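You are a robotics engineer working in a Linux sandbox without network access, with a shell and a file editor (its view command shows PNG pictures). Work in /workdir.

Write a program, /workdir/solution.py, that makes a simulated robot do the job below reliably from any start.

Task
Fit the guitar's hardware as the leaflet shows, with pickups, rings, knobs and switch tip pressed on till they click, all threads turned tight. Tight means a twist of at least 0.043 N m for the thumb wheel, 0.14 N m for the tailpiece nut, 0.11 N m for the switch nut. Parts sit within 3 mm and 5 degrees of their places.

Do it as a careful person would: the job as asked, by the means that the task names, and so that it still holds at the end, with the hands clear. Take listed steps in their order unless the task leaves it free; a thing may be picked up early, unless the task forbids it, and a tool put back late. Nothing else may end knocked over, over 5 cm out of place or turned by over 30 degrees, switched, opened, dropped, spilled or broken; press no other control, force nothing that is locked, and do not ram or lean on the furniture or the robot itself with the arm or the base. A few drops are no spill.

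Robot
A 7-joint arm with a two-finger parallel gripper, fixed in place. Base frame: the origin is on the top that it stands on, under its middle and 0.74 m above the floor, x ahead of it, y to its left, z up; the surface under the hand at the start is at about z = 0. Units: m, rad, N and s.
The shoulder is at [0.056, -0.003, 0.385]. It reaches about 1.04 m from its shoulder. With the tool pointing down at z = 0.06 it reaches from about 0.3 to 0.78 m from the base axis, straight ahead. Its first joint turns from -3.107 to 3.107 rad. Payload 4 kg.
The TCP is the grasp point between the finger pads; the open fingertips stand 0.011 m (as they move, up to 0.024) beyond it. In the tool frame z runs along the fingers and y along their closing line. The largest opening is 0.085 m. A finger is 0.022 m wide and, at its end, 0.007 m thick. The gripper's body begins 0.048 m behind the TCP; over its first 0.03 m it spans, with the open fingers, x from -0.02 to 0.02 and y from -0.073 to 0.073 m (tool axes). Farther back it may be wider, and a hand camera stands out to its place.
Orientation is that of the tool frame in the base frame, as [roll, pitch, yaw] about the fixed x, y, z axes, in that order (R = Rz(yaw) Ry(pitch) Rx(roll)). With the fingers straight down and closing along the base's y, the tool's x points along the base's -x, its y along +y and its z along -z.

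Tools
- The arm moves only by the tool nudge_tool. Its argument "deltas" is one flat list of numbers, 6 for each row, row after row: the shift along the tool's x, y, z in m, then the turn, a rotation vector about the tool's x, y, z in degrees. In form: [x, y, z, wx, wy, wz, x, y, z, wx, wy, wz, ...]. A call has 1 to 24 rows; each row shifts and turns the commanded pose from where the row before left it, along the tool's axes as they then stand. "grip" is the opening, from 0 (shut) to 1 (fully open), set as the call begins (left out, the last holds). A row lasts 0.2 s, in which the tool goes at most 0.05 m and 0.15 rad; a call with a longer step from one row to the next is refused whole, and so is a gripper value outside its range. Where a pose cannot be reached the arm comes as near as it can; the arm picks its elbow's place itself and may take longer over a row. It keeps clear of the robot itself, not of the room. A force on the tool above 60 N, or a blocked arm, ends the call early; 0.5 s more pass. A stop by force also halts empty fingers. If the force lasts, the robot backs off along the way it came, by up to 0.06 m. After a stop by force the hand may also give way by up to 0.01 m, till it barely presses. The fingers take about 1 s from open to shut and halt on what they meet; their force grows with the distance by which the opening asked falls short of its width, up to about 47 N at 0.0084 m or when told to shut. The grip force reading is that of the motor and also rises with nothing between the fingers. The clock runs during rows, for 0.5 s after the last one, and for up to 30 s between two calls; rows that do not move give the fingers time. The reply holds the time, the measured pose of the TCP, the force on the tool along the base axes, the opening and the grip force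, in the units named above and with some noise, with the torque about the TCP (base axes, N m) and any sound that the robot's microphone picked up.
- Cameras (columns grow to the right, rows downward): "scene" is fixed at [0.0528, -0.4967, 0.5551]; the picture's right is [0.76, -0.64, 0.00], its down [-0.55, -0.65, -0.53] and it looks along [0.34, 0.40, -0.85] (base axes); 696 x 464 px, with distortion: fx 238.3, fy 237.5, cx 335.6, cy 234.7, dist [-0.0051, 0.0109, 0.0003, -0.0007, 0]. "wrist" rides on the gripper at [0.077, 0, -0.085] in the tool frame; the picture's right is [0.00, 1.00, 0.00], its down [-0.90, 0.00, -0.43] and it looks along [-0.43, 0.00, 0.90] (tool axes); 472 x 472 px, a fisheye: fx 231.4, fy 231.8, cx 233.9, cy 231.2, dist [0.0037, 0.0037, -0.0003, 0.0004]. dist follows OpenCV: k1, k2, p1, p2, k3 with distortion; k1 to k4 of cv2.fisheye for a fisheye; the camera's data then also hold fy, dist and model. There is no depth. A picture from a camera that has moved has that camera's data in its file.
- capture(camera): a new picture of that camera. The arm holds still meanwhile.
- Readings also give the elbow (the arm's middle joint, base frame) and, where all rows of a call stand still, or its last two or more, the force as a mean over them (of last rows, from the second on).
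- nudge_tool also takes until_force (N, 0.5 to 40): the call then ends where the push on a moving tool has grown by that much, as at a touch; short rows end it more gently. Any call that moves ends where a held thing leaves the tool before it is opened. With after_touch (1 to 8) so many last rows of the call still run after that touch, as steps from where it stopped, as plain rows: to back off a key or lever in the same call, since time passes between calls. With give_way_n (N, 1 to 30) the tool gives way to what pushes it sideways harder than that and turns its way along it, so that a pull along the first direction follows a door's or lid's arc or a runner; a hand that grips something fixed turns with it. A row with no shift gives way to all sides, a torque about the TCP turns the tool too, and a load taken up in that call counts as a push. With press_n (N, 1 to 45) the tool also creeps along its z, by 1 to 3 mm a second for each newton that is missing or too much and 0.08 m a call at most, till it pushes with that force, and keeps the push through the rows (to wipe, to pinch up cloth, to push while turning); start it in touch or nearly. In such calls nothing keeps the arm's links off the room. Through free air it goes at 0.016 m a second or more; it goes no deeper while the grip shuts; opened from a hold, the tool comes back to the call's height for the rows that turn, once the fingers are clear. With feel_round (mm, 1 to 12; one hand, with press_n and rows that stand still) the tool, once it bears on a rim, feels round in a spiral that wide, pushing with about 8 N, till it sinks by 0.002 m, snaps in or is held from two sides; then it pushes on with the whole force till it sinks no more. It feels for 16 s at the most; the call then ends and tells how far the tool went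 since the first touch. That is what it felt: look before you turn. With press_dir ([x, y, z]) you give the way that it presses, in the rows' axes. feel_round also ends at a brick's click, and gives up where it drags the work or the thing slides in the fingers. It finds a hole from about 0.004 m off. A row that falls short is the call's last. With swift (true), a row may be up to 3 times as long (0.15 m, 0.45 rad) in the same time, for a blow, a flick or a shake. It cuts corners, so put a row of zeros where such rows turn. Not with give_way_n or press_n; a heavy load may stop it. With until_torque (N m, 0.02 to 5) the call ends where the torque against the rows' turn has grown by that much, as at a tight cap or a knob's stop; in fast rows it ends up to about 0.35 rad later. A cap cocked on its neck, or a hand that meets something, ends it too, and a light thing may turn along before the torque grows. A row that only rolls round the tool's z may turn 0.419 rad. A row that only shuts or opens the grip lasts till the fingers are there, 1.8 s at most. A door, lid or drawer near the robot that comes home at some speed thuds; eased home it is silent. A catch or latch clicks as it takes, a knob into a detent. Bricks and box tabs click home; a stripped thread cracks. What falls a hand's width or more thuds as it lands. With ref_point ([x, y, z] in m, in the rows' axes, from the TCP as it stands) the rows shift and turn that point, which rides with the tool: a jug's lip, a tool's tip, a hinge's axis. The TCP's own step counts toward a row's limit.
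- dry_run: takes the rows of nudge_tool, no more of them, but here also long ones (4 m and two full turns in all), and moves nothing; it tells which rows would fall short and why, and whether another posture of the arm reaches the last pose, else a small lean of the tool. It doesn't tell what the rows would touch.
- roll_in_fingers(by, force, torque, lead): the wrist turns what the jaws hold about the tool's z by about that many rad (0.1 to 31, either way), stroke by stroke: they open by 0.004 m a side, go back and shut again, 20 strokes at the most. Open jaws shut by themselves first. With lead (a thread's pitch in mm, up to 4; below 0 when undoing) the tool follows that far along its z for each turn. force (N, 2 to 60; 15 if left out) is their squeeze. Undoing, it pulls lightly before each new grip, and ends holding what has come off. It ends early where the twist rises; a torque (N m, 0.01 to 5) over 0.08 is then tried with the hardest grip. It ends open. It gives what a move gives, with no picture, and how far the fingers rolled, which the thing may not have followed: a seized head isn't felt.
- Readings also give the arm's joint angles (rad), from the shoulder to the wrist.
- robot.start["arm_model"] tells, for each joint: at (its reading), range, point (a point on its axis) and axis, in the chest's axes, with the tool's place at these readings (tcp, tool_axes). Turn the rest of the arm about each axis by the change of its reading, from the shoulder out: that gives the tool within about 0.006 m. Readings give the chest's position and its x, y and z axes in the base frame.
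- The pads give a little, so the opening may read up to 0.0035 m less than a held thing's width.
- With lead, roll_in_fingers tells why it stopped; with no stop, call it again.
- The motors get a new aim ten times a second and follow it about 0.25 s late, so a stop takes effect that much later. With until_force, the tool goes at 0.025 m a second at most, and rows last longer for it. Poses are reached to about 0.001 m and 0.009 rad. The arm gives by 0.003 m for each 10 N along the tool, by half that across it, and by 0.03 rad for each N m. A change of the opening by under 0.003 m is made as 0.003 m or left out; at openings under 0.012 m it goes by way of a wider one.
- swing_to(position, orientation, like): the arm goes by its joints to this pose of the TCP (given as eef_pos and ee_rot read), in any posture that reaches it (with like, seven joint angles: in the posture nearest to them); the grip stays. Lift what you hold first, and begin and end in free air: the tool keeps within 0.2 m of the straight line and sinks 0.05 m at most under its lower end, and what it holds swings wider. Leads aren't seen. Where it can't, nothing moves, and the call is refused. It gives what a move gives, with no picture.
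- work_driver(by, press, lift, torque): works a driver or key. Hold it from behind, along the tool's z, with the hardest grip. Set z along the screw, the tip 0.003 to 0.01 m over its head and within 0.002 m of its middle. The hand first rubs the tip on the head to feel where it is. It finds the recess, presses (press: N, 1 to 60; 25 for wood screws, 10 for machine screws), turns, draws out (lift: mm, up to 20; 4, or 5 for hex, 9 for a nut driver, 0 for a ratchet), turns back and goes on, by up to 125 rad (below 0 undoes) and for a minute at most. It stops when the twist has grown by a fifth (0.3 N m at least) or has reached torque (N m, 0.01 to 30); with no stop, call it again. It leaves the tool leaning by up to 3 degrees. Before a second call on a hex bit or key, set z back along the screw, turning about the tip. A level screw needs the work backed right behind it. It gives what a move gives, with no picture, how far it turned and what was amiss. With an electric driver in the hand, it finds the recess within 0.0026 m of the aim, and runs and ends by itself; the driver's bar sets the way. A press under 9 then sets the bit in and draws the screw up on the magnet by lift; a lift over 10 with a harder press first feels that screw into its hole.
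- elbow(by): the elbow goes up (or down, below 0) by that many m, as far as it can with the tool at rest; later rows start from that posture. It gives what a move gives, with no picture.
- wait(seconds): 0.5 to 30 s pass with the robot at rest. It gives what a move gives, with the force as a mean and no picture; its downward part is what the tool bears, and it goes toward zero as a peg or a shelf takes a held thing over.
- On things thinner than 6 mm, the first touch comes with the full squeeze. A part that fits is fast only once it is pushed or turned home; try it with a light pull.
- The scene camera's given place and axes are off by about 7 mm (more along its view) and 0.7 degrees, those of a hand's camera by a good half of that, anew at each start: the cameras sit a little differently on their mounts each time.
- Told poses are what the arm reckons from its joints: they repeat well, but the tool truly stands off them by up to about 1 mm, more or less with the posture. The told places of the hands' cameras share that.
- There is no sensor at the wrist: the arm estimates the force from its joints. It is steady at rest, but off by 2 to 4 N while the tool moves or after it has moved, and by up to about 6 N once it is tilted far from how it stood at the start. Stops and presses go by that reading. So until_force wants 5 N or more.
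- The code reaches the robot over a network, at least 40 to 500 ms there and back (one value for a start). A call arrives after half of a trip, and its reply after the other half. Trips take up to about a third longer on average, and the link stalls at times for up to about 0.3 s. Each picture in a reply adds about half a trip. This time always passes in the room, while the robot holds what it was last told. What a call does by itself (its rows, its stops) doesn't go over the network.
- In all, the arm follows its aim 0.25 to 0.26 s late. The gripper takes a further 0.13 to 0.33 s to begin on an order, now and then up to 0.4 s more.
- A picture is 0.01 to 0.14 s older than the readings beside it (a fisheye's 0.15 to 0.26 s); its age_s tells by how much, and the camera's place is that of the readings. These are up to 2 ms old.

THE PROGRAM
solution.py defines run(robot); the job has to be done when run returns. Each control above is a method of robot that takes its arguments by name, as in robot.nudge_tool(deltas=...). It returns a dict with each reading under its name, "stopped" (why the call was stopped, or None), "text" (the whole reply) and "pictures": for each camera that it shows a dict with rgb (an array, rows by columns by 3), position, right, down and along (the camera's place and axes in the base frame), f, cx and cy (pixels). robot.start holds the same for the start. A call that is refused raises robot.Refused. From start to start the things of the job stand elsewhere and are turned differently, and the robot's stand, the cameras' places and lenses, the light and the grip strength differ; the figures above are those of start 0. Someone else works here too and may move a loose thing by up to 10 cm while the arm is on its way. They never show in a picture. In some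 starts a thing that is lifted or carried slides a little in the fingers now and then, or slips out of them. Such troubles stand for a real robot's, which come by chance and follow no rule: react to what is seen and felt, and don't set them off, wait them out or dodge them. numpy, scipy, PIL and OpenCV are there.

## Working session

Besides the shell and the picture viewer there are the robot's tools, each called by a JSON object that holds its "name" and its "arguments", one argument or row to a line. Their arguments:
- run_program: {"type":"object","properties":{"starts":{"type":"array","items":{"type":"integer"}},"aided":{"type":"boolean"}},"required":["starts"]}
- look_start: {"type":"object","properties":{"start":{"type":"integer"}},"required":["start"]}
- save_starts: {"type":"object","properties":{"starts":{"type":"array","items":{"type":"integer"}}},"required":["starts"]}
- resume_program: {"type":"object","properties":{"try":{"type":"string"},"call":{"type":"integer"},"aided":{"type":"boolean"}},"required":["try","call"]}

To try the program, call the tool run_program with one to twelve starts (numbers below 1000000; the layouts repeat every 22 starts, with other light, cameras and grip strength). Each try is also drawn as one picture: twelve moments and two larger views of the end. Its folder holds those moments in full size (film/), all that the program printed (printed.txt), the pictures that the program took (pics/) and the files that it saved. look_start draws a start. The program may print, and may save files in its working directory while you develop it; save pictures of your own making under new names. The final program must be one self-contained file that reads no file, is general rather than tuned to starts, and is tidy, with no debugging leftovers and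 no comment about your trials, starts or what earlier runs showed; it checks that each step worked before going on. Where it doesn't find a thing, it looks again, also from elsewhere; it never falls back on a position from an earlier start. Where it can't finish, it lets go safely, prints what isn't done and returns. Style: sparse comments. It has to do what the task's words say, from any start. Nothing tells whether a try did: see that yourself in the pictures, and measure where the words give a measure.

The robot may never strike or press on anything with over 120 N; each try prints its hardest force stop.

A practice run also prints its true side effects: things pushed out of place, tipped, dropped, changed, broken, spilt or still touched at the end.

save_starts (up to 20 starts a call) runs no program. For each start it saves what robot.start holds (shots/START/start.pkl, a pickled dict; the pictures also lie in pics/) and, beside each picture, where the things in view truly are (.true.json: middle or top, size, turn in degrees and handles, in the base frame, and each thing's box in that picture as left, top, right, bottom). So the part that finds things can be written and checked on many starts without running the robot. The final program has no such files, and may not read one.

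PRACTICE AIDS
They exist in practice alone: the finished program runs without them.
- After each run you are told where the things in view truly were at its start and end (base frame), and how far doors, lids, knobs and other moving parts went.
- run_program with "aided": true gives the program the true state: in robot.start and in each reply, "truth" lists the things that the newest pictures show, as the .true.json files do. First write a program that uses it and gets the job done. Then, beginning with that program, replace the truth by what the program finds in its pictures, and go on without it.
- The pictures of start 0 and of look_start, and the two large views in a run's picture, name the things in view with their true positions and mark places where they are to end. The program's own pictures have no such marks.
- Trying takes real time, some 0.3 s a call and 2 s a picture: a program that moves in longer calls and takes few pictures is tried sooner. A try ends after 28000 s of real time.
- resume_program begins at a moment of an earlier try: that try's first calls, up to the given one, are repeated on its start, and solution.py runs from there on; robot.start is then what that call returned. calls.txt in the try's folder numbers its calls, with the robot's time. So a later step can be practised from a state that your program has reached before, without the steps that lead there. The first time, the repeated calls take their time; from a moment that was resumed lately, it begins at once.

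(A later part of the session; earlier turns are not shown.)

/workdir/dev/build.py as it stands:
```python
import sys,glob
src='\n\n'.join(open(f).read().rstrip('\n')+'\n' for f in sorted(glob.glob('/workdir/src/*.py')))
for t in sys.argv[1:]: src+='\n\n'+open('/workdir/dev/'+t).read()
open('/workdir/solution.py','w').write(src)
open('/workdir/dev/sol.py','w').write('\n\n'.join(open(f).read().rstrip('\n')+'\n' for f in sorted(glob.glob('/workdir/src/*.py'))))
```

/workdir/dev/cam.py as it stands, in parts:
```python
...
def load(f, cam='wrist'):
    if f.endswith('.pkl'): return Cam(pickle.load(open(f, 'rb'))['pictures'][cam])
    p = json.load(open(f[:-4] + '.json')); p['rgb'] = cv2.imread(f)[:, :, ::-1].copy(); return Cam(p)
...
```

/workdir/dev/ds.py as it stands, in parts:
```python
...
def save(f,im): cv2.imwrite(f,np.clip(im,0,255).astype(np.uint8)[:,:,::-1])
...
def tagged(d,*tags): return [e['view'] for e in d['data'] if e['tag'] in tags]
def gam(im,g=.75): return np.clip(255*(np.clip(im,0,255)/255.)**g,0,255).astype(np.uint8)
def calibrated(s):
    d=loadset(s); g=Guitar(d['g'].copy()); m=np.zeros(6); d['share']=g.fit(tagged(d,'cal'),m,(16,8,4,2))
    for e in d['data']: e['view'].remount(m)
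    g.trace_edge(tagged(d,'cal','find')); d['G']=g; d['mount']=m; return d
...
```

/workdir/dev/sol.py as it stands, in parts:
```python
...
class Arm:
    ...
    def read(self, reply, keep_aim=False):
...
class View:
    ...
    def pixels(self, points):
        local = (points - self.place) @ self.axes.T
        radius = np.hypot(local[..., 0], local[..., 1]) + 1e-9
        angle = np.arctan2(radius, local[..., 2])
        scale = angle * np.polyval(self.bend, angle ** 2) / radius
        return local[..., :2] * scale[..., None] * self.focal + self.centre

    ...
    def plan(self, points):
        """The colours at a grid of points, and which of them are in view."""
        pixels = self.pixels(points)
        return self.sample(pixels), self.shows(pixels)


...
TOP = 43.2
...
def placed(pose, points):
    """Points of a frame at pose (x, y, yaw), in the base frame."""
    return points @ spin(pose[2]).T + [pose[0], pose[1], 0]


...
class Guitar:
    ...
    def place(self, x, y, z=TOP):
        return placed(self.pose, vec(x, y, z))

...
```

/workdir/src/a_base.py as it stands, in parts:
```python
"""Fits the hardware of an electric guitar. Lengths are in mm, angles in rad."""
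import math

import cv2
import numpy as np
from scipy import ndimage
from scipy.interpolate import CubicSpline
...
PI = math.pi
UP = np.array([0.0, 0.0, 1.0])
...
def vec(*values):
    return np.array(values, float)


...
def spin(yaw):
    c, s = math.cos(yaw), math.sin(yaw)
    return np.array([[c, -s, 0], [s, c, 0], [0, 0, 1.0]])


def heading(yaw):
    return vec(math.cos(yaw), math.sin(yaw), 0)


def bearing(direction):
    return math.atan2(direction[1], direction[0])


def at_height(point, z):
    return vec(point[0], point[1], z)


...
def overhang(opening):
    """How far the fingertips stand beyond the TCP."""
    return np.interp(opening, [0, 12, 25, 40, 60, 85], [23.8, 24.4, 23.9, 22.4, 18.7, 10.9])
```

View /workdir/start0/pics/000_scene.png

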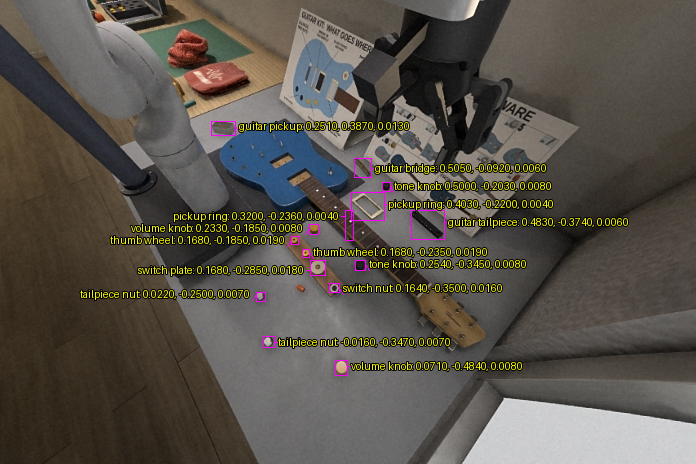

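```bash
cd /workdir; ls runs tmp | head -120; cat dev/t_x.py; ls shots/0 shots/0/pics; cat shots/0/pics/000_scene.true.json | head -60
```

```text
runs:
002_start1
004_start0
005_start1
006_start1
007_start1
008_start8
009_start1
010_start1
011_start1
012_start1
013_start1
014_start20
014_start5
015_start2
015_start20
015_start3
015_start8
016_start20
016_start8
017_start8
018_start8
019_start8
020_start8
021_start8

tmp:
a.png
b.png
outP.npy
outl.npy
sheet_scene0.png
sheet_scene1.png
sheet_wrist0.png
sheet_wrist1.png
def run(robot):
    a = Lab(robot); G = Guitar(vec(303.2, -178.7, 0))
    def tq(n=3):
        o = []
        for _ in range(n): r = robot.wait(seconds=.5); o.append(r['torque'][2])
        return o
    def cone(name, t, h, w, below, squeeze, n, lean=.27, half=1.05):
        pt = t + h * UP; y0 = a.inward(t); hits = 0
        R = pointing(y0 + half, lean); a.grip(w + 9); a.go(tool(pt, R, w, below), R)
        ref = [0, 0, float(overhang(w) - below) / 1000]; k = math.ceil(2 * half / .145); axis = R.T @ -UP
        for i in range(n):
            a.send([a.STILL] + [[0, 0, 0, *np.degrees(axis * 2 * half / k)]] * k, grip=max(0, w - squeeze) / 85, ref_point=ref)
            y = wrap(attitude(a.axes)[0] - y0); t1 = tq(); F = a.force; e = a.tcp + a.axes[:, 2] * ref[2] * 1000 - pt
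            a.grip(w + 9); t2 = tq()
            print(i, '%.3f' % (half - y), e, F, 'j3 %.2f' % a.joints[2], t1, t2, end='')
            a.send([[0, 0, 0, *np.degrees(-axis * 2 * half / k)]] * k, ref_point=ref); print(a.tcp + a.axes[:, 2] * ref[2] * 1000 - pt, end=''); a.look(); a.near(name, t)
        a.move(at_height(a.tcp, 150))
    cone('thumb wheel', G.place(-37, 150), 8, 19, 3, 10, 11)
shots/0:
pics
start.pkl

shots/0/pics:
000_scene.json
000_scene.png
000_scene.true.json
000_wrist.json
000_wrist.png
000_wrist.true.json
{"time_s": 0.0, "things": [{"name": "guitar bridge", "centre": [0.505, -0.092, 0.006], "size": [0.014, 0.088, 0.012], "yaw": 169.0, "tilt": 0, "foot_top_z": [0.0, 0.012], "box": [354, 158, 371, 177]}, {"name": "guitar tailpiece", "centre": [0.483, -0.374, 0.006], "size": [0.018, 0.102, 0.012], "yaw": -3.0, "tilt": 0, "foot_top_z": [0.0, 0.012], "box": [411, 210, 444, 239]}, {"name": "switch plate", "centre": [0.168, -0.285, 0.018], "size": [0.036, 0.036, 0.004], "yaw": 90.0, "tilt": 0, "foot_top_z": [0.016, 0.02], "box": [310, 260, 325, 275]}, {"name": "guitar pickup", "centre": [0.111, 0.411, 0.013], "size": [0.038, 0.07, 0.026], "yaw": -80.0, "tilt": 0, "foot_top_z": [0.0, 0.026]}, {"name": "pickup ring", "centre": [0.403, -0.22, 0.004], "size": [0.047, 0.09, 0.008], "yaw": -2.0, "tilt": 0, "foot_top_z": [0.0, 0.008], "box": [351, 192, 384, 220]}, {"name": "guitar pickup", "centre": [0.251, 0.387, 0.013], "size": [0.038, 0.07, 0.026], "yaw": 37.0, "tilt": 0, "foot_top_z": [0.0, 0.026], "box": [211, 121, 235, 135]}, {"name": "pickup ring", "centre": [0.32, -0.236, 0.004], "size": [0.047, 0.09, 0.008], "yaw": -20.0, "tilt": 0, "foot_top_z": [0.0, 0.008], "box": [345, 210, 353, 240]}, {"name": "thumb wheel", "centre": [0.168, -0.185, 0.019], "size":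 [0.019, 0.019, 0.006], "yaw": -90.0, "tilt": 0, "foot_top_z": [0.016, 0.022], "box": [291, 236, 298, 244]}, {"name": "tailpiece nut", "centre": [0.022, -0.25, 0.007], "size": [0.02, 0.02, 0.013], "yaw": 146.0, "tilt": 0, "foot_top_z": [0.0, 0.013], "box": [256, 292, 265, 301]}, {"name": "thumb wheel", "centre": [0.168, -0.235, 0.019], "size": [0.019, 0.019, 0.006], "yaw": -90.0, "tilt": 0, "foot_top_z": [0.016, 0.022], "box": [302, 249, 309, 257]}, {"name": "tailpiece nut", "centre": [-0.016, -0.347, 0.007], "size": [0.02, 0.02, 0.013], "yaw": 6.0, "tilt": 0, "foot_top_z": [0.0, 0.013], "box": [263, 336, 274, 347]}, {"name": "volume knob", "centre": [0.233, -0.185, 0.008], "size": [0.025, 0.025, 0.016], "yaw": -90.0, "tilt": 0, "foot_top_z": [0.0, 0.016], "box": [309, 224, 318, 234]}, {"name": "volume knob", "centre": [0.071, -0.484, 0.008], "size": [0.025, 0.025, 0.016], "yaw": -124.0, "tilt": 0, "foot_top_z": [0.0, 0.016], "box": [335, 360, 347, 375]}, {"name": "tone knob", "centre": [0.5, -0.203, 0.008], "size": [0.025, 0.025, 0.016], "yaw": -100.0, "tilt": 0, "foot_top_z": [0.0, 0.016], "box": [382, 182, 390, 191]}, {"name": "tone knob", "centre": [0.254, -0.345, 0.008], "size": [0.025, 0.025, 0.016], "yaw": -55.0, "tilt": 0, "foot_top_z": [0.0, 0.016], "box": [355, 260, 365, 270]}, {"name": "switch nut", "centre": [0.164, -0.35, 0.016], "size": [0.021, 0.021, 0.008], "yaw": -92.0, "tilt": 28, "foot_top_z": [0.007, 0.026], "box": [329, 283, 339, 292]}]}
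```

```bash
cd /workdir; cat > dev/layouts.py <<'EOF'
import json,glob,numpy as np
def things(s):
    out={}
    for f in glob.glob(f'/workdir/shots/{s}/pics/*.true.json'):
        for t in json.load(open(f))['things']:
            out[(t['name'],round(t['centre'][0]*200),round(t['centre'][1]*200))]=t
    return list(out.values())
if __name__=='__main__':
  for s in range(22):
    T=things(s)
    print(s,len(T),'; '.join('%s %d,%d,%d y%d%s'%(t['name'].replace('guitar ','').replace('pickup ','').replace('thumb ','').replace('tailpiece nut','cap').replace(' knob','').replace('switch ','s'),*(np.array(t['centre'])*1000).round(),t['yaw'],' T%d'%t['tilt'] if t['tilt'] else '') for t in sorted(T,key=lambda t:t['name'])))
EOF
python dev/layouts.py
```

```text
0 16 bridge 505,-92,6 y169; pickup 111,411,13 y-80; pickup 251,387,13 y37; tailpiece 483,-374,6 y-3; ring 403,-220,4 y-2; ring 320,-236,4 y-20; snut 164,-350,16 y-92 T28; splate 168,-285,18 y90; cap 22,-250,7 y146; cap -16,-347,7 y6; wheel 168,-185,19 y-90; wheel 168,-235,19 y-90; tone 500,-203,8 y-100; tone 254,-345,8 y-55; volume 233,-185,8 y-90; volume 71,-484,8 y-124
1 16 bridge 505,-174,6 y-14; pickup 164,430,13 y-82; pickup 400,493,13 y107; tailpiece 472,-357,6 y-1; ring 403,-170,4 y-2; ring 398,-342,4 y6; snut 168,-284,20 y-102; splate 168,-235,18 y90; cap 106,-218,7 y-175; cap 30,-324,7 y-10; wheel 168,-135,19 y-90; wheel 168,-186,19 y-87; tone 327,-202,8 y-92; tone 231,-212,8 y-82; volume 233,-135,8 y-90; volume 103,-448,8 y-146
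2 16 bridge 496,-175,6 y-21; pickup 75,407,13 y-34; pickup 458,356,13 y-156; tailpiece 488,-431,6 y172; ring 403,-270,4 y-2; ring 318,-290,4 y9; snut 168,-385,20 y-90; splate 168,-335,18 y90; cap 47,-465,7 y57; cap -43,-418,7 y-20; wheel 168,-235,19 y-90; wheel 157,-270,11 y-84; tone 16,-291,8 y-21; tone 253,-398,8 y-84; volume 233,-235,8 y-90; volume 245,-333,8 y-123
3 16 bridge 492,-248,6 y-19; pickup 41,271,13 y-76; pickup 240,359,13 y57; tailpiece 496,-455,6 y158; ring 403,-270,4 y-2; ring 320,-397,4 y-20; snut 168,-385,20 y-90; splate 168,-335,18 y90; cap 52,-398,7 y-161; cap 88,-281,7 y94; wheel 172,-246,16 y-84 T34; wheel 168,-285,19 y-90; tone 512,-340,8 y-81; tone 162,-429,8 y-63; volume 23,-486,8 y149; volume 231,-229,8 y-105
4 16 bridge 494,-168,6 y2; pickup 289,410,13 y94; pickup 63,319,13 y-46; tailpiece 499,-386,6 y14; ring 403,-220,4 y-2; ring 422,-357,4 y12; snut 168,-335,20 y-90; splate 168,-285,18 y90; cap 43,-363,7 y-81; cap 231,-348,7 y-124; wheel 168,-185,19 y-90; wheel 156,-233,15 y-90 T32; tone 243,-292,8 y-82; tone 499,-283,8 y163; volume 233,-185,8 y-90; volume 64,-406,8 y-157
5 16 bridge 502,-355,6 y21; pickup 356,129,13 y98; pickup 154,129,13 y47; tailpiece 490,-675,6 y14; ring 403,-470,4 y-2; ring 499,-484,4 y-3; snut 168,-585,20 y-90; splate 168,-535,18 y90; cap 48,-652,7 y-83; cap 8,-602,7 y-156; wheel 168,-435,19 y-90; wheel 168,-485,19 y-90; tone 247,-505,8 y-52; tone 3,-514,8 y-178; volume 233,-435,8 y-90; volume 89,-732,8 y-64
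6 16 bridge 468,-180,6 y1; pickup 171,446,13 y46; pickup 282,525,13 y113; tailpiece 492,-425,6 y6; ring 403,-170,4 y-2; ring 291,-231,4 y-8; snut 168,-285,20 y-90; splate 168,-235,18 y90; stip 3,-284,6 y-17 T90; cap 121,-248,7 y62; cap -48,-213,7 y43; wheel 154,-144,11 y-90; wheel 168,-185,19 y-90; tone 498,-16,8 y28; volume 509,-154,8 y-175; volume 228,-248,8 y-118
7 16 bridge 505,-237,6 y1; pickup 190,330,13 y-79; pickup 283,330,13 y72; tailpiece 493,-507,6 y164; ring 403,-270,4 y-2; ring 272,-309,4 y-16; snut 168,-385,20 y-90; splate 168,-335,18 y90; cap 100,-588,7 y68; cap 5,-450,7 y103; wheel 168,-235,19 y-90; wheel 165,-270,15 y-93 T26; tone 9,-235,8 y-69; tone 345,-355,8 y-103; volume 92,-300,8 y-80; volume 492,-336,8 y-81
8 16 bridge 468,-380,6 y1; pickup 178,333,13 y27; pickup 363,309,13 y11; tailpiece 509,-322,6 y175; ring 403,-370,4 y-2; ring -1,-525,4 y-81; snut 168,-485,20 y-90; splate 168,-435,18 y90; cap 95,-448,7 y-25; cap 2,-467,7 y-25; wheel 168,-335,19 y-90; wheel 181,-370,11 y-90; tone 226,-427,8 y-92; tone 298,-565,8 y-84; volume 233,-335,8 y-90; volume 295,-453,8 y-77
9 16 bridge 513,-86,6 y-1; pickup 163,302,13 y-59; pickup 267,341,13 y45; tailpiece 490,-424,6 y-18; ring 403,-270,4 y-2; ring 326,-436,4 y-29; snut 168,-385,20 y-90; splate 168,-335,18 y90; stip 506,-203,6 y-62 T90; cap 101,-532,7 y-11; cap 44,-473,7 y91; wheel 168,-235,19 y-90; wheel 168,-285,19 y-90; tone 101,-307,8 y66; volume 233,-235,8 y-90; volume 240,-330,8 y-54
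10 16 bridge 485,-421,6 y11; pickup 273,411,13 y133; pickup 401,329,13 y102; tailpiece 505,-270,6 y-16; ring 403,-270,4 y-2; ring 357,-412,4 y7; snut 168,-385,20 y-90; splate 168,-335,18 y90; stip 5,-524,6 y122 T90; cap 83,-258,7 y12; cap 38,-456,7 y-17; wheel 155,-249,11 y-94; wheel 168,-285,19 y-90; tone 267,-349,8 y-60; tone 110,-433,8 y-94; volume 498,-147,8 y-134
11 16 bridge 486,-222,6 y-19; pickup 386,340,13 y-176; pickup 295,394,13 y120; tailpiece 479,-423,6 y2; ring 403,-270,4 y-2; ring 321,-422,4 y-24; snut 167,-384,20 y-88; splate 168,-335,18 y90; stip 493,-313,6 y178 T90; cap 57,-255,7 y-160; wheel 166,-251,11 y-93; wheel 168,-285,19 y-90; tone 82,-372,8 y-142; tone 5,-398,8 y15; volume 233,-235,8 y-90; volume -10,-478,8 y137
12 16 bridge 486,-218,6 y3; pickup 187,359,13 y55; pickup 94,310,13 y-87; tailpiece 480,-359,6 y1; ring 403,-220,4 y-2; ring 289,-330,4 y-16; snut 168,-335,20 y-90; splate 168,-285,18 y90; stip 121,-425,6 y82 T90; cap -3,-304,7 y45; cap 47,-385,7 y-153; wheel 168,-185,19 y-90; wheel 168,-235,19 y-90; tone -8,-220,8 y-158; volume 233,-185,8 y-90; volume 1,-405,8 y-49
13 16 bridge 498,-168,6 y-28; pickup 263,366,13 y-51; pickup 374,360,13 y30; tailpiece 503,-376,6 y-8; ring 403,-270,4 y-2; ring 359,-451,4 y-12; snut 168,-385,20 y-90; splate 168,-335,18 y90; cap -38,-283,7 y76; cap 30,-397,7 y37; wheel 168,-235,19 y-90; wheel 180,-274,11 y-86; tone 331,-304,8 y-110; tone 116,-307,8 y-101; volume 233,-235,8 y-90; volume 28,-560,8 y37
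14 16 bridge 491,-153,6 y-18; pickup 97,317,13 y134; pickup 286,416,13 y19; tailpiece 468,-410,6 y-1; ring 403,-270,4 y-2; ring 321,-316,4 y19; snut 168,-385,20 y-90; splate 168,-335,18 y90; stip 78,-441,6 y76 T90; cap 118,-470,7 y-81; wheel 168,-235,19 y-90; wheel 168,-285,19 y-90; tone 127,-237,8 y-89; tone 508,-482,8 y165; volume 481,-319,8 y-8; volume 117,-301,8 y-154
15 16 bridge 481,-233,6 y1; leaflet 629,-284,133 y-90; pickup 207,368,13 y-88; tailpiece 493,-410,6 y15; ring 403,-220,4 y-2; ring 319,-360,4 y0; snut 168,-335,20 y-90; splate 168,-285,18 y90; stip 233,-397,10 y-97; cap 66,-353,7 y35; cap 105,-466,7 y-92; wheel 168,-185,19 y-90; wheel 168,-235,19 y-90; tone 240,-224,8 y-77; tone 7,-207,8 y-176; volume 490,-140,8 y-154
16 16 bridge 490,-204,6 y-162; pickup 379,450,13 y90; pickup 294,370,13 y48; tailpiece 485,-386,6 y2; ring 403,-220,4 y-2; ring 322,-278,4 y-10; snut 168,-335,20 y-90; splate 168,-285,18 y90; stip 108,-413,6 y-118 T90; cap 28,-426,7 y-54; wheel 168,-185,19 y-90; wheel 168,-235,19 y-90; tone -4,-376,8 y74; tone 105,-229,8 y-170; volume 483,-94,8 y127; volume 252,-265,8 y-98
17 16 bridge 489,-209,6 y19; leaflet 627,-257,133 y-90; pickup 34,323,13 y16; pickup 161,432,13 y58; tailpiece 482,-349,6 y-2; ring 403,-170,4 y-2; ring 370,-327,4 y11; snut 168,-285,20 y-90; splate 168,-235,18 y90; cap 110,-220,7 y-19; cap 113,-345,7 y170; wheel 173,-150,11 y-86; wheel 168,-185,19 y-90; tone 65,-321,8 y-64; volume 233,-135,8 y-90; volume 86,-454,8 y-57
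18 16 bridge 493,-182,6 y-144; pickup 248,450,13 y29; pickup 373,427,13 y-147; tailpiece 489,-324,6 y171; ring 403,-170,4 y-2; ring 299,-355,4 y-4; snut 168,-285,20 y-90; splate 168,-235,18 y90; stip 123,-284,6 y23 T90; cap 43,-267,7 y-109; cap 14,-444,7 y15; wheel 180,-137,16 y-95 T32; wheel 154,-192,11 y-90; tone 90,-208,8 y-65; volume 233,-135,8 y-90; volume 40,-400,8 y-145
19 16 bridge 496,-371,6 y12; pickup 78,267,13 y92; pickup 307,265,13 y-98; tailpiece 483,-505,6 y-4; ring 403,-370,4 y-2; ring 308,-489,4 y-7; snut 167,-485,20 y-95; splate 168,-435,18 y90; cap 30,-455,7 y81; cap 13,-629,7 y64; wheel 168,-335,19 y-90; wheel 171,-371,15 y-79 T28; tone 492,-207,8 y35; tone 217,-538,8 y-74; volume 50,-583,8 y50; volume 302,-363,8 y-106
20 16 bridge 630,61,6 y61; pickup 50,258,13 y86; pickup 185,334,13 y49; tailpiece 715,-21,6 y49; ring 617,-47,4 y43; ring 741,-159,4 y51; snut 532,-294,20 y-48; splate 497,-260,18 y135; cap 523,-474,7 y163; cap 420,-318,7 y-102; wheel 439,-196,15 y-42 T27; wheel 462,-224,19 y-45; tone 608,-155,8 y-50; tone 858,-146,8 y48; volume 472,-143,8 y-45; volume 328,-355,8 y15
21 16 bridge 486,-72,6 y-167; pickup 149,324,13 y129; pickup 257,306,13 y66; tailpiece 487,-234,6 y-8; ring 403,-270,4 y-2; ring 432,-391,4 y20; snut 168,-385,20 y-90; splate 168,-335,18 y90; stip 511,-470,6 y117 T90; cap 218,-461,7 y-124; cap -11,-401,7 y-61; wheel 173,-250,11 y-88; wheel 168,-285,19 y-90; tone 57,-362,8 y-10; volume 114,-292,8 y119; volume 228,-356,8 y-103
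```

```bash
cd /workdir; cat > /tmp/a.py <<'EOF'
import sys; sys.path.insert(0,'/workdir/dev')
from ds import *
ims=[]
for s in (2,3,5,8):
    d=calibrated(s); G=d['G']
    V=tagged(d,'find','cal','survey','under')
    # render the ramp planes
    for v0,v1,foot in ((-520,-20,232),(-20,480,200)):
        vv,ss=np.meshgrid(np.arange(v1,v0,-1.0),np.arange(340,-20,-1.0))
        P=placed(G.pose,np.dstack([foot+ss*.589,vv,ss*.808]))
        best=max(V,key=lambda v:(v.plan(P[::8,::8])[1].mean()))
        im,sh=best.plan(P); ims.append(gam(im*sh[...,None],.9))
save('tmp/a.png',np.vstack([np.hstack(ims[:4]),np.hstack(ims[4:])]))
EOF
python /tmp/a.py; ls runs/013_start1 runs/013_start1/film
```

```text
runs/013_start1:
calls.txt
film
film.png
g00.pkl
g01.pkl
g02.pkl
g03.pkl
g04.pkl
pics
printed.txt
s0.pkl
s1.pkl
s2.pkl
s3.pkl
solution.py
tip.pkl

runs/013_start1/film:
00_1117s.png
01_1177s.png
02_1252s.png
03_1319s.png
04_1434s.png
05_1514s.png
06_1514s.png
07_1561s.png
08_1567s.png
09_1571s.png
10_1580s.png
11_1580s.png
```

View /workdir/tmp/a.png

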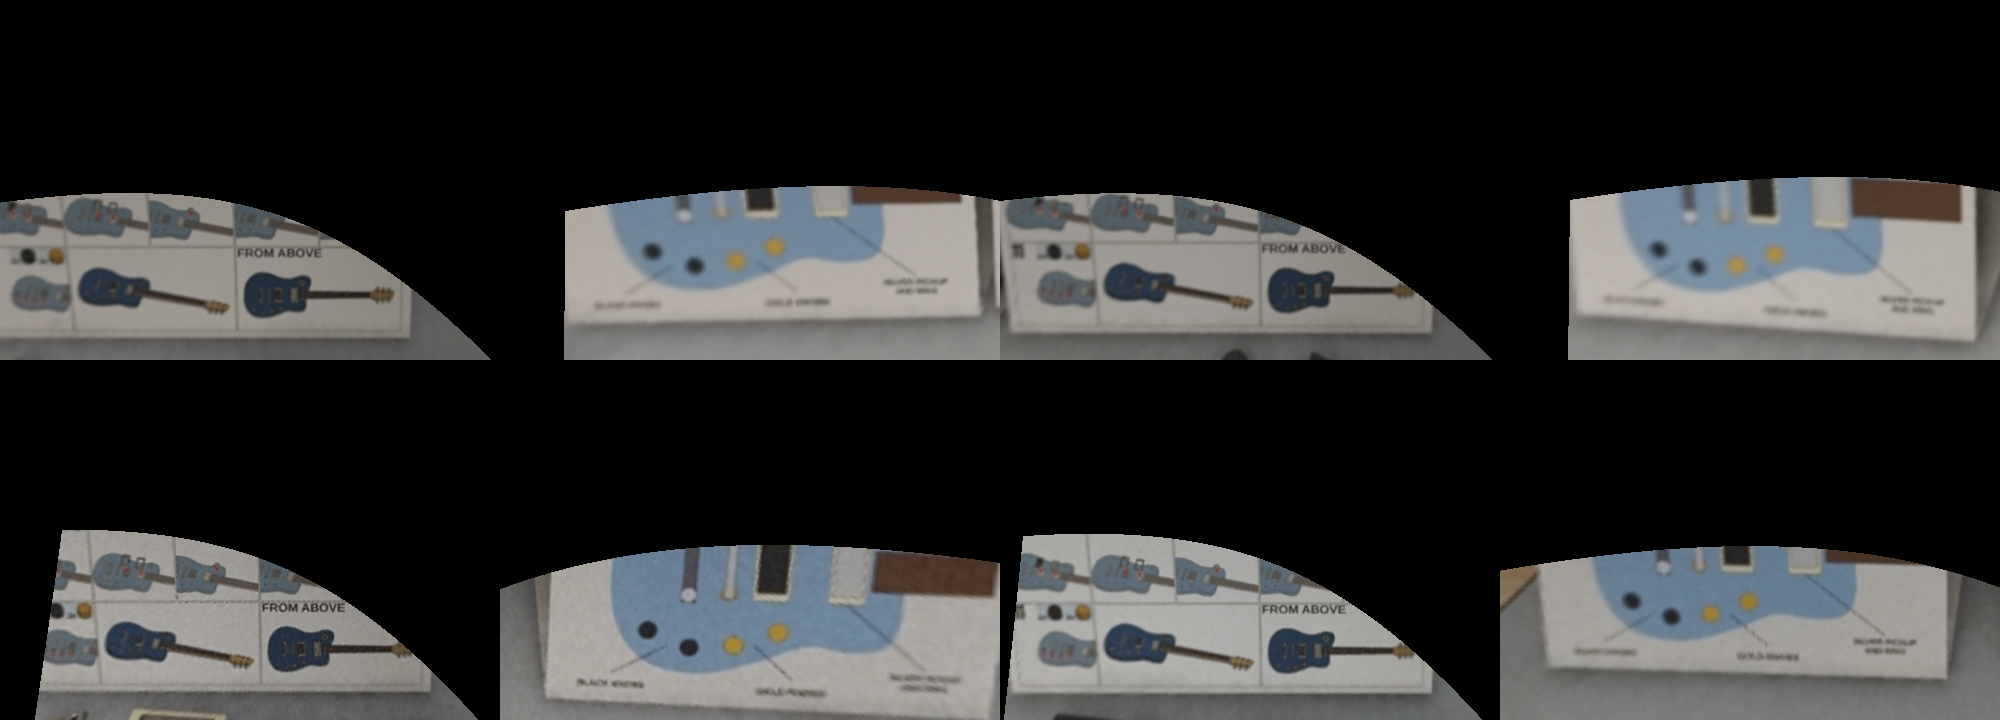

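```bash
cd /workdir; cat > /tmp/a.py <<'EOF'
import sys; sys.path.insert(0,'/workdir/dev')
import numpy as np, cv2
ims=[]
for s in range(22):
    im=cv2.imread(f'shots/{s}/pics/000_scene.png')
    c=cv2.resize(im[0:170,250:420],None,fx=2,fy=2,interpolation=cv2.INTER_CUBIC); cv2.putText(c,str(s),(4,16),0,.6,(0,0,255),2); ims.append(c)
ims+= [ims[0]*0]*2
cv2.imwrite('tmp/a.png',np.vstack([np.hstack(ims[i:i+6]) for i in range(0,24,6)]))
EOF
python /tmp/a.py
```

```text
(no output)
```

View /workdir/tmp/a.png

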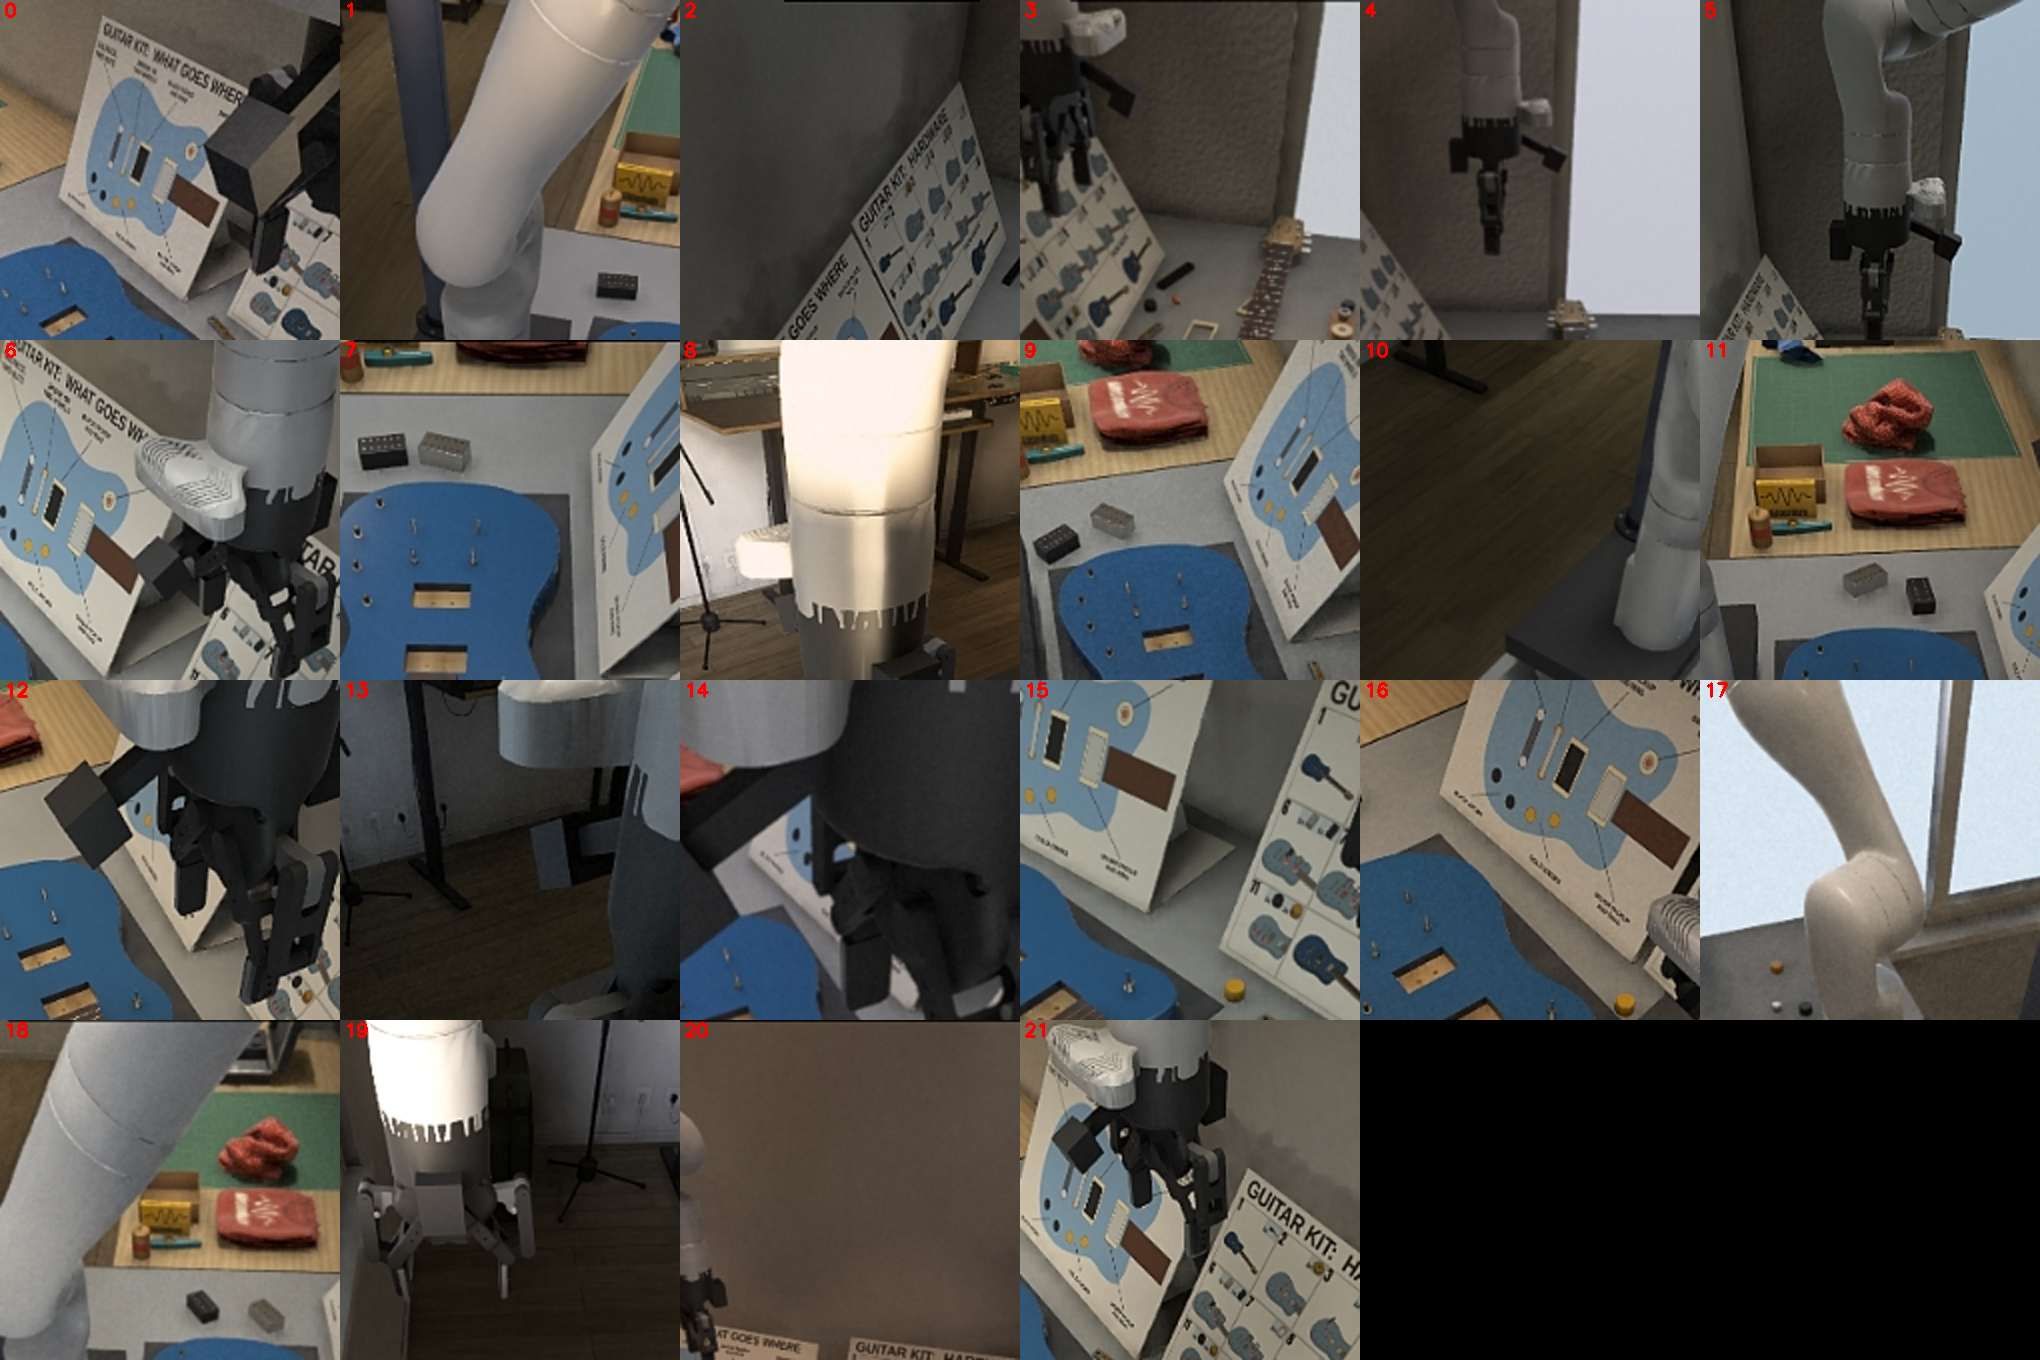

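```bash
cd /workdir
cat > src/e_parts.py <<'EOF'
@dataclass(frozen=True)
class Kind:
    """A kind of part. Catch, rest and home are heights of its underside over the guitar's top."""

    name: str
    size: tuple
    hold: float  # the fingertips' height over its underside
    catch: float  # where it stops if it misses its seat
    rest: float
    home: float
    straddle: float = 0.0  # the opening at which the fingertips meet its top
    thread: float = 0.0  # rad from rest to home
    twist: float = 0.0  # N m, with a margin
    squeeze: float = 9.0

    @property
    def round(self):
        return self.size[0] == self.size[1]

    @property
    def clicks(self):
        return self.home < self.rest and not self.thread


WHEEL = Kind("thumb wheel", (19, 19, 6), -1, 22, 6.8, 3.8, straddle=10, thread=25, twist=0.1)
TAILPIECE = Kind("tailpiece", (18, 102, 12), 3, 19.5, -0.2, -0.2)
CAP = Kind("tailpiece nut", (20, 20, 13), 1, 19.5, 17.3, 12.3, thread=37.5, twist=0.2)
BRIDGE = Kind("bridge", (14, 88, 12), 2, 22, 9.8, 9.8)
SILVER_PICKUP = Kind("silver pickup", (38, 70, 26), 16, 0, -12.2, -13.8)
BLACK_PICKUP = replace(SILVER_PICKUP, name="black pickup")
RING = Kind("pickup ring", (47, 90, 8), 2.5, 12, 0.8, -0.2, straddle=41.5, squeeze=3.5)
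PLATE = Kind("switch plate", (36, 36, 4), -1, 12, -0.2, -0.2, straddle=17)
SWITCH_NUT = Kind("switch nut", (21, 21, 8), 0, 27.5, 13.8, 3.8, straddle=11, thread=37.5, twist=0.17)
TIP = Kind("switch tip", (12, 12, 19), 5, 27.5, 20, 19)
GOLD_KNOB = Kind("gold knob", (25, 25, 16), 3, 12.5, 2.8, 1.8)
BLACK_KNOB = replace(GOLD_KNOB, name="black knob")

# The leaflet's steps, with their places in the guitar's frame.
Job = namedtuple("Job", "kind x y")
JOBS = [Job(WHEEL, 37, 150), Job(WHEEL, -37, 150), Job(TAILPIECE, 0, 202),
        Job(CAP, 41, 202), Job(CAP, -41, 202), Job(BRIDGE, 0, 150),
        Job(SILVER_PICKUP, 0, 0), Job(BLACK_PICKUP, 0, 96), Job(RING, 0, 0), Job(RING, 0, 96),
        Job(PLATE, 80, -48), Job(SWITCH_NUT, 80, -48), Job(TIP, 80, -48),
        Job(GOLD_KNOB, -88, 82), Job(GOLD_KNOB, -107.5, 138),
        Job(BLACK_KNOB, -114, 196), Job(BLACK_KNOB, -92, 252)]


def prism(place, yaw, size, top, corner=0.0, bottom=-50.0, run=0.0):
    """An upright solid with rounded corners; its -x face recedes by run for each mm of height."""
    return place[0], place[1], yaw, size[0] / 2, size[1] / 2, corner, bottom, top, run


def cylinder(place, diameter, top):
    return prism(place, 0, (diameter, diameter), top, diameter / 2)


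@dataclass(eq=False)
class Part:
    """The axes run across it, along it, and to the side that is up when it is fitted."""

    kind: Kind
    centre: np.ndarray
    axes: np.ndarray

    @property
    def upright(self):
        return self.axes[2, 2] > 0.98

    def extent(self, direction):
        """Half of its size along a direction."""
        shares = np.abs(direction @ self.axes) * self.kind.size / 2
        return math.hypot(*shares[:2]) + shares[2] if self.kind.round else shares.sum()

    def solid(self):
        yaw = bearing(self.axes[:, 0 if self.upright else 2])
        size = 2 * self.extent(heading(yaw)), 2 * self.extent(heading(yaw + PI / 2))
        corner = min(size) / 2 if self.kind.round and self.upright else 0
        return prism(self.centre, yaw, size, self.centre[2] + self.extent(UP), corner)


def seated(job, guitar, height, yaw=PI / 2):
    """The job's part on the guitar with its underside at this height."""
    centre = guitar.place(job.x, job.y, TOP + height + job.kind.size[2] / 2)
    return Part(job.kind, centre, spin(guitar.pose[2] + yaw))


class Grasp(namedtuple("Grasp", "offset turn width")):
    """A part's centre and axes in the tool's frame, and the width between the fingers."""

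    @classmethod
    def of(cls, part, tcp, axes, width):
        return cls(axes.T @ (part.centre - tcp), axes.T @ part.axes, width)

    def pose(self, part):
        axes = part.axes @ self.turn.T
        return part.centre - axes @ self.offset, axes
EOF
cat > src/f_room.py <<'EOF'
CAMERA = vec(77, 0, -85)
PAD = 11.0  # half of a finger's width
RAIL, PEGS = (45, 200, 8), (-75, -25, 25, 75)
STAND_UP = (193, 420, 265)  # the leaflet and the plan, each on its sloping stand


def block(x, y, z, step, margin):
    """Rows of (x, y, z, margin) on the faces of a box."""
    lines = [np.linspace(*ends, math.ceil(abs(ends[1] - ends[0]) / step) + 1) for ends in (x, y, z)]
    points = np.stack(np.meshgrid(*lines), -1).reshape(-1, 3)
    points = points[(points[..., None] == vec(x, y, z)).any((1, 2))]
    return np.c_[points, np.full(len(points), margin)]


@lru_cache(None)
def hand_shape(opening):
    """The gripper, its camera and the wrist as points with margins, in the tool's frame."""
    y, tip = opening / 2, overhang(opening)
    half = np.vstack([block((-PAD, PAD), (y, y + 7), (tip - 10, tip), 3.7, 0),
                      block((-PAD, PAD), (y, y + 11.5), (tip - 22, tip - 16), 5.5, 0),
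                      block((-PAD, PAD), (y, y + 15), (tip - 38, tip - 28), 7.5, 0.5),
                      block((-13, 13), (y + 3, y + 31), (tip - 58, tip - 46), 9, 2),
                      block((-18, 18), (y + 1, y + 12), (-60, tip - 40), 9, 2),
                      block((-18, 18), (12, max(60, y + 28)), (-87, -58), 12, 3),
                      block((-28, 28), (0, 40), (-140, -65), 14, 4),
                      block((42, 100), (0, 20), (-120, -72), 14, 4),
                      block((-62, -40), (0, 20), (-145, -95), 20, 5),
                      block((45, 80), (0, 42), (-195, -160), 20, 6)])
    wrist = [(0, 0, z, 49) for z in range(-345, -150, 30)]
    return np.vstack([half, half * [1, -1, 1, 1], wrist])


def gaps(points, solids):
    """The level distance from each point to each solid's side, below zero within it."""
    x, y, yaw, half_x, half_y, corner, _, _, run = solids.T
    dx, dy = points[:, :1] - x, points[:, 1:2] - y
    along, across = dx * np.cos(yaw) + dy * np.sin(yaw), dy * np.cos(yaw) - dx * np.sin(yaw)
    along = np.maximum(along, run * points[:, 2:3] - along) - half_x + corner
    across = np.abs(across) - half_y + corner
    return (np.hypot(np.maximum(along, 0), np.maximum(across, 0))
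            + np.minimum(np.maximum(along, across), 0) - corner)


def clearance(solids, tcp, axes, opening, load=None):
    """The least level gap, up to 15 mm, between the hand and whatever stands as high as it."""
    shape = hand_shape(round(opening))
    shape = shape if load is None else np.vstack([shape, load])
    points, margins = tcp + shape[:, :3] @ axes.T, shape[:, 3]
    points[:, 2] -= margins + 0.4
    if points[:, 2].min() < 0:
        return -1.0
    solids = solids[solids[:, 7] > points[:, 2].min()]
    solids = solids[gaps(at_height(tcp, 0)[None], solids)[0] < 140 + 350 * math.hypot(*axes[:2, 2])]
    level = points[:, 2:] < solids[:, 7]
    low = level.any(1)
    return np.where(level[low], gaps(points[low], solids) - margins[low, None], 15).min(initial=15)


def hidden(solids, eye, points):
    """Which points a solid hides from the eye."""
    blocked = np.zeros(len(points), bool)
    for solid in solids:
        for z in np.linspace(max(solid[6], 0), min(solid[7], eye[2]), 4):
            share = (z - points[:, 2:]) / (eye[2] - points[:, 2:])
            blocked |= (share[:, 0] > 0) & (gaps(points + share * (eye - points), solid[None])[:, 0] < 0)
    return blocked


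class Room:
    """What stands on the table, as far as it is known."""

    def __init__(self, shoulder):
        self.guitar, self.rail, self.stand_ups, self.surroundings = None, None, [], []
        self.loose, self.fitted = [], []
        self.mount = [prism((15, 45), 0, (215, 350), 101, bottom=70), cylinder((0, 0), 230, 70),
                      cylinder(shoulder, 110, 450), cylinder((-58, 172), 70, 1500)]

    def on_guitar(self, x, y, size, top, corner=0.0, bottom=-50.0):
        return prism(self.guitar.place(x, y), self.guitar.pose[2], size, top, corner, bottom)

    def neck(self):
        shaft = [self.on_guitar(0, -85.5 - 109 * i, (55 - 2.7 * i, 109), 55.5, bottom=32) for i in range(4)]
        return shaft + [self.on_guitar(0, -533, (124, 140), 59, bottom=24)]

    def body(self):
        return [self.on_guitar(-2, 194, (298, 222), TOP, 85), self.on_guitar(0, 40, (226, 226), TOP, 25),
                self.on_guitar(78, -40, (100, 122), TOP, 25)]

    def fixed(self):
        """The solids that the hand never picks up."""
        solids = self.mount + self.surroundings + self.stand_ups
        if self.rail is not None:
            solids.append(prism(self.rail, self.rail[2], RAIL[:2], RAIL[2]))
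            solids += [cylinder(placed(self.rail, vec(0, y, 0)), 6, 28) for y in PEGS]
        if self.guitar is not None:
            solids += self.neck() + self.body()
            solids += [cylinder(self.guitar.place(job.x, job.y), 6, TOP + job.kind.catch)
                       for job in JOBS if job.kind.round and job.kind is not PLATE]
        return solids

    def solids(self, without=None):
        fitted = [seated(job, self.guitar, job.kind.home) for job in self.fitted]
        return np.array(self.fixed() + [part.solid() for part in self.loose + fitted if part is not without])
EOF
python - <<'EOF'
import re
s=open('/workdir/src/a_base.py').read()
s=s.replace("import math\n","import math\nfrom collections import namedtuple\nfrom dataclasses import dataclass, replace\nfrom functools import lru_cache\n",1)
open('/workdir/src/a_base.py','w').write(s)
EOF
python dev/build.py; cat > /tmp/a.py <<'EOF'
import sys; sys.path.insert(0,'/workdir/dev')
from ds import *
print(len(hand_shape(30)))
d=calibrated(8); G=d['G']
V=[e for e in d['data'] if e['tag']=='close' and e['part']['name'] in('switch plate','switch nut','thumb wheel')]
ims=[]
for e in V:
    c=np.array(e['part']['centre'])*1000; p=e['view'].pixels(c).astype(int)
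    ims.append(cv2.resize(gam(e['view'].rgb[max(p[1]-70,0):p[1]+70,p[0]-70:p[0]+70]),(420,420),interpolation=cv2.INTER_CUBIC))
save('tmp/a.png',np.vstack([np.hstack(ims[:4]),np.hstack(ims[4:8])]))
EOF
python /tmp/a.py
```

```text
1223
```

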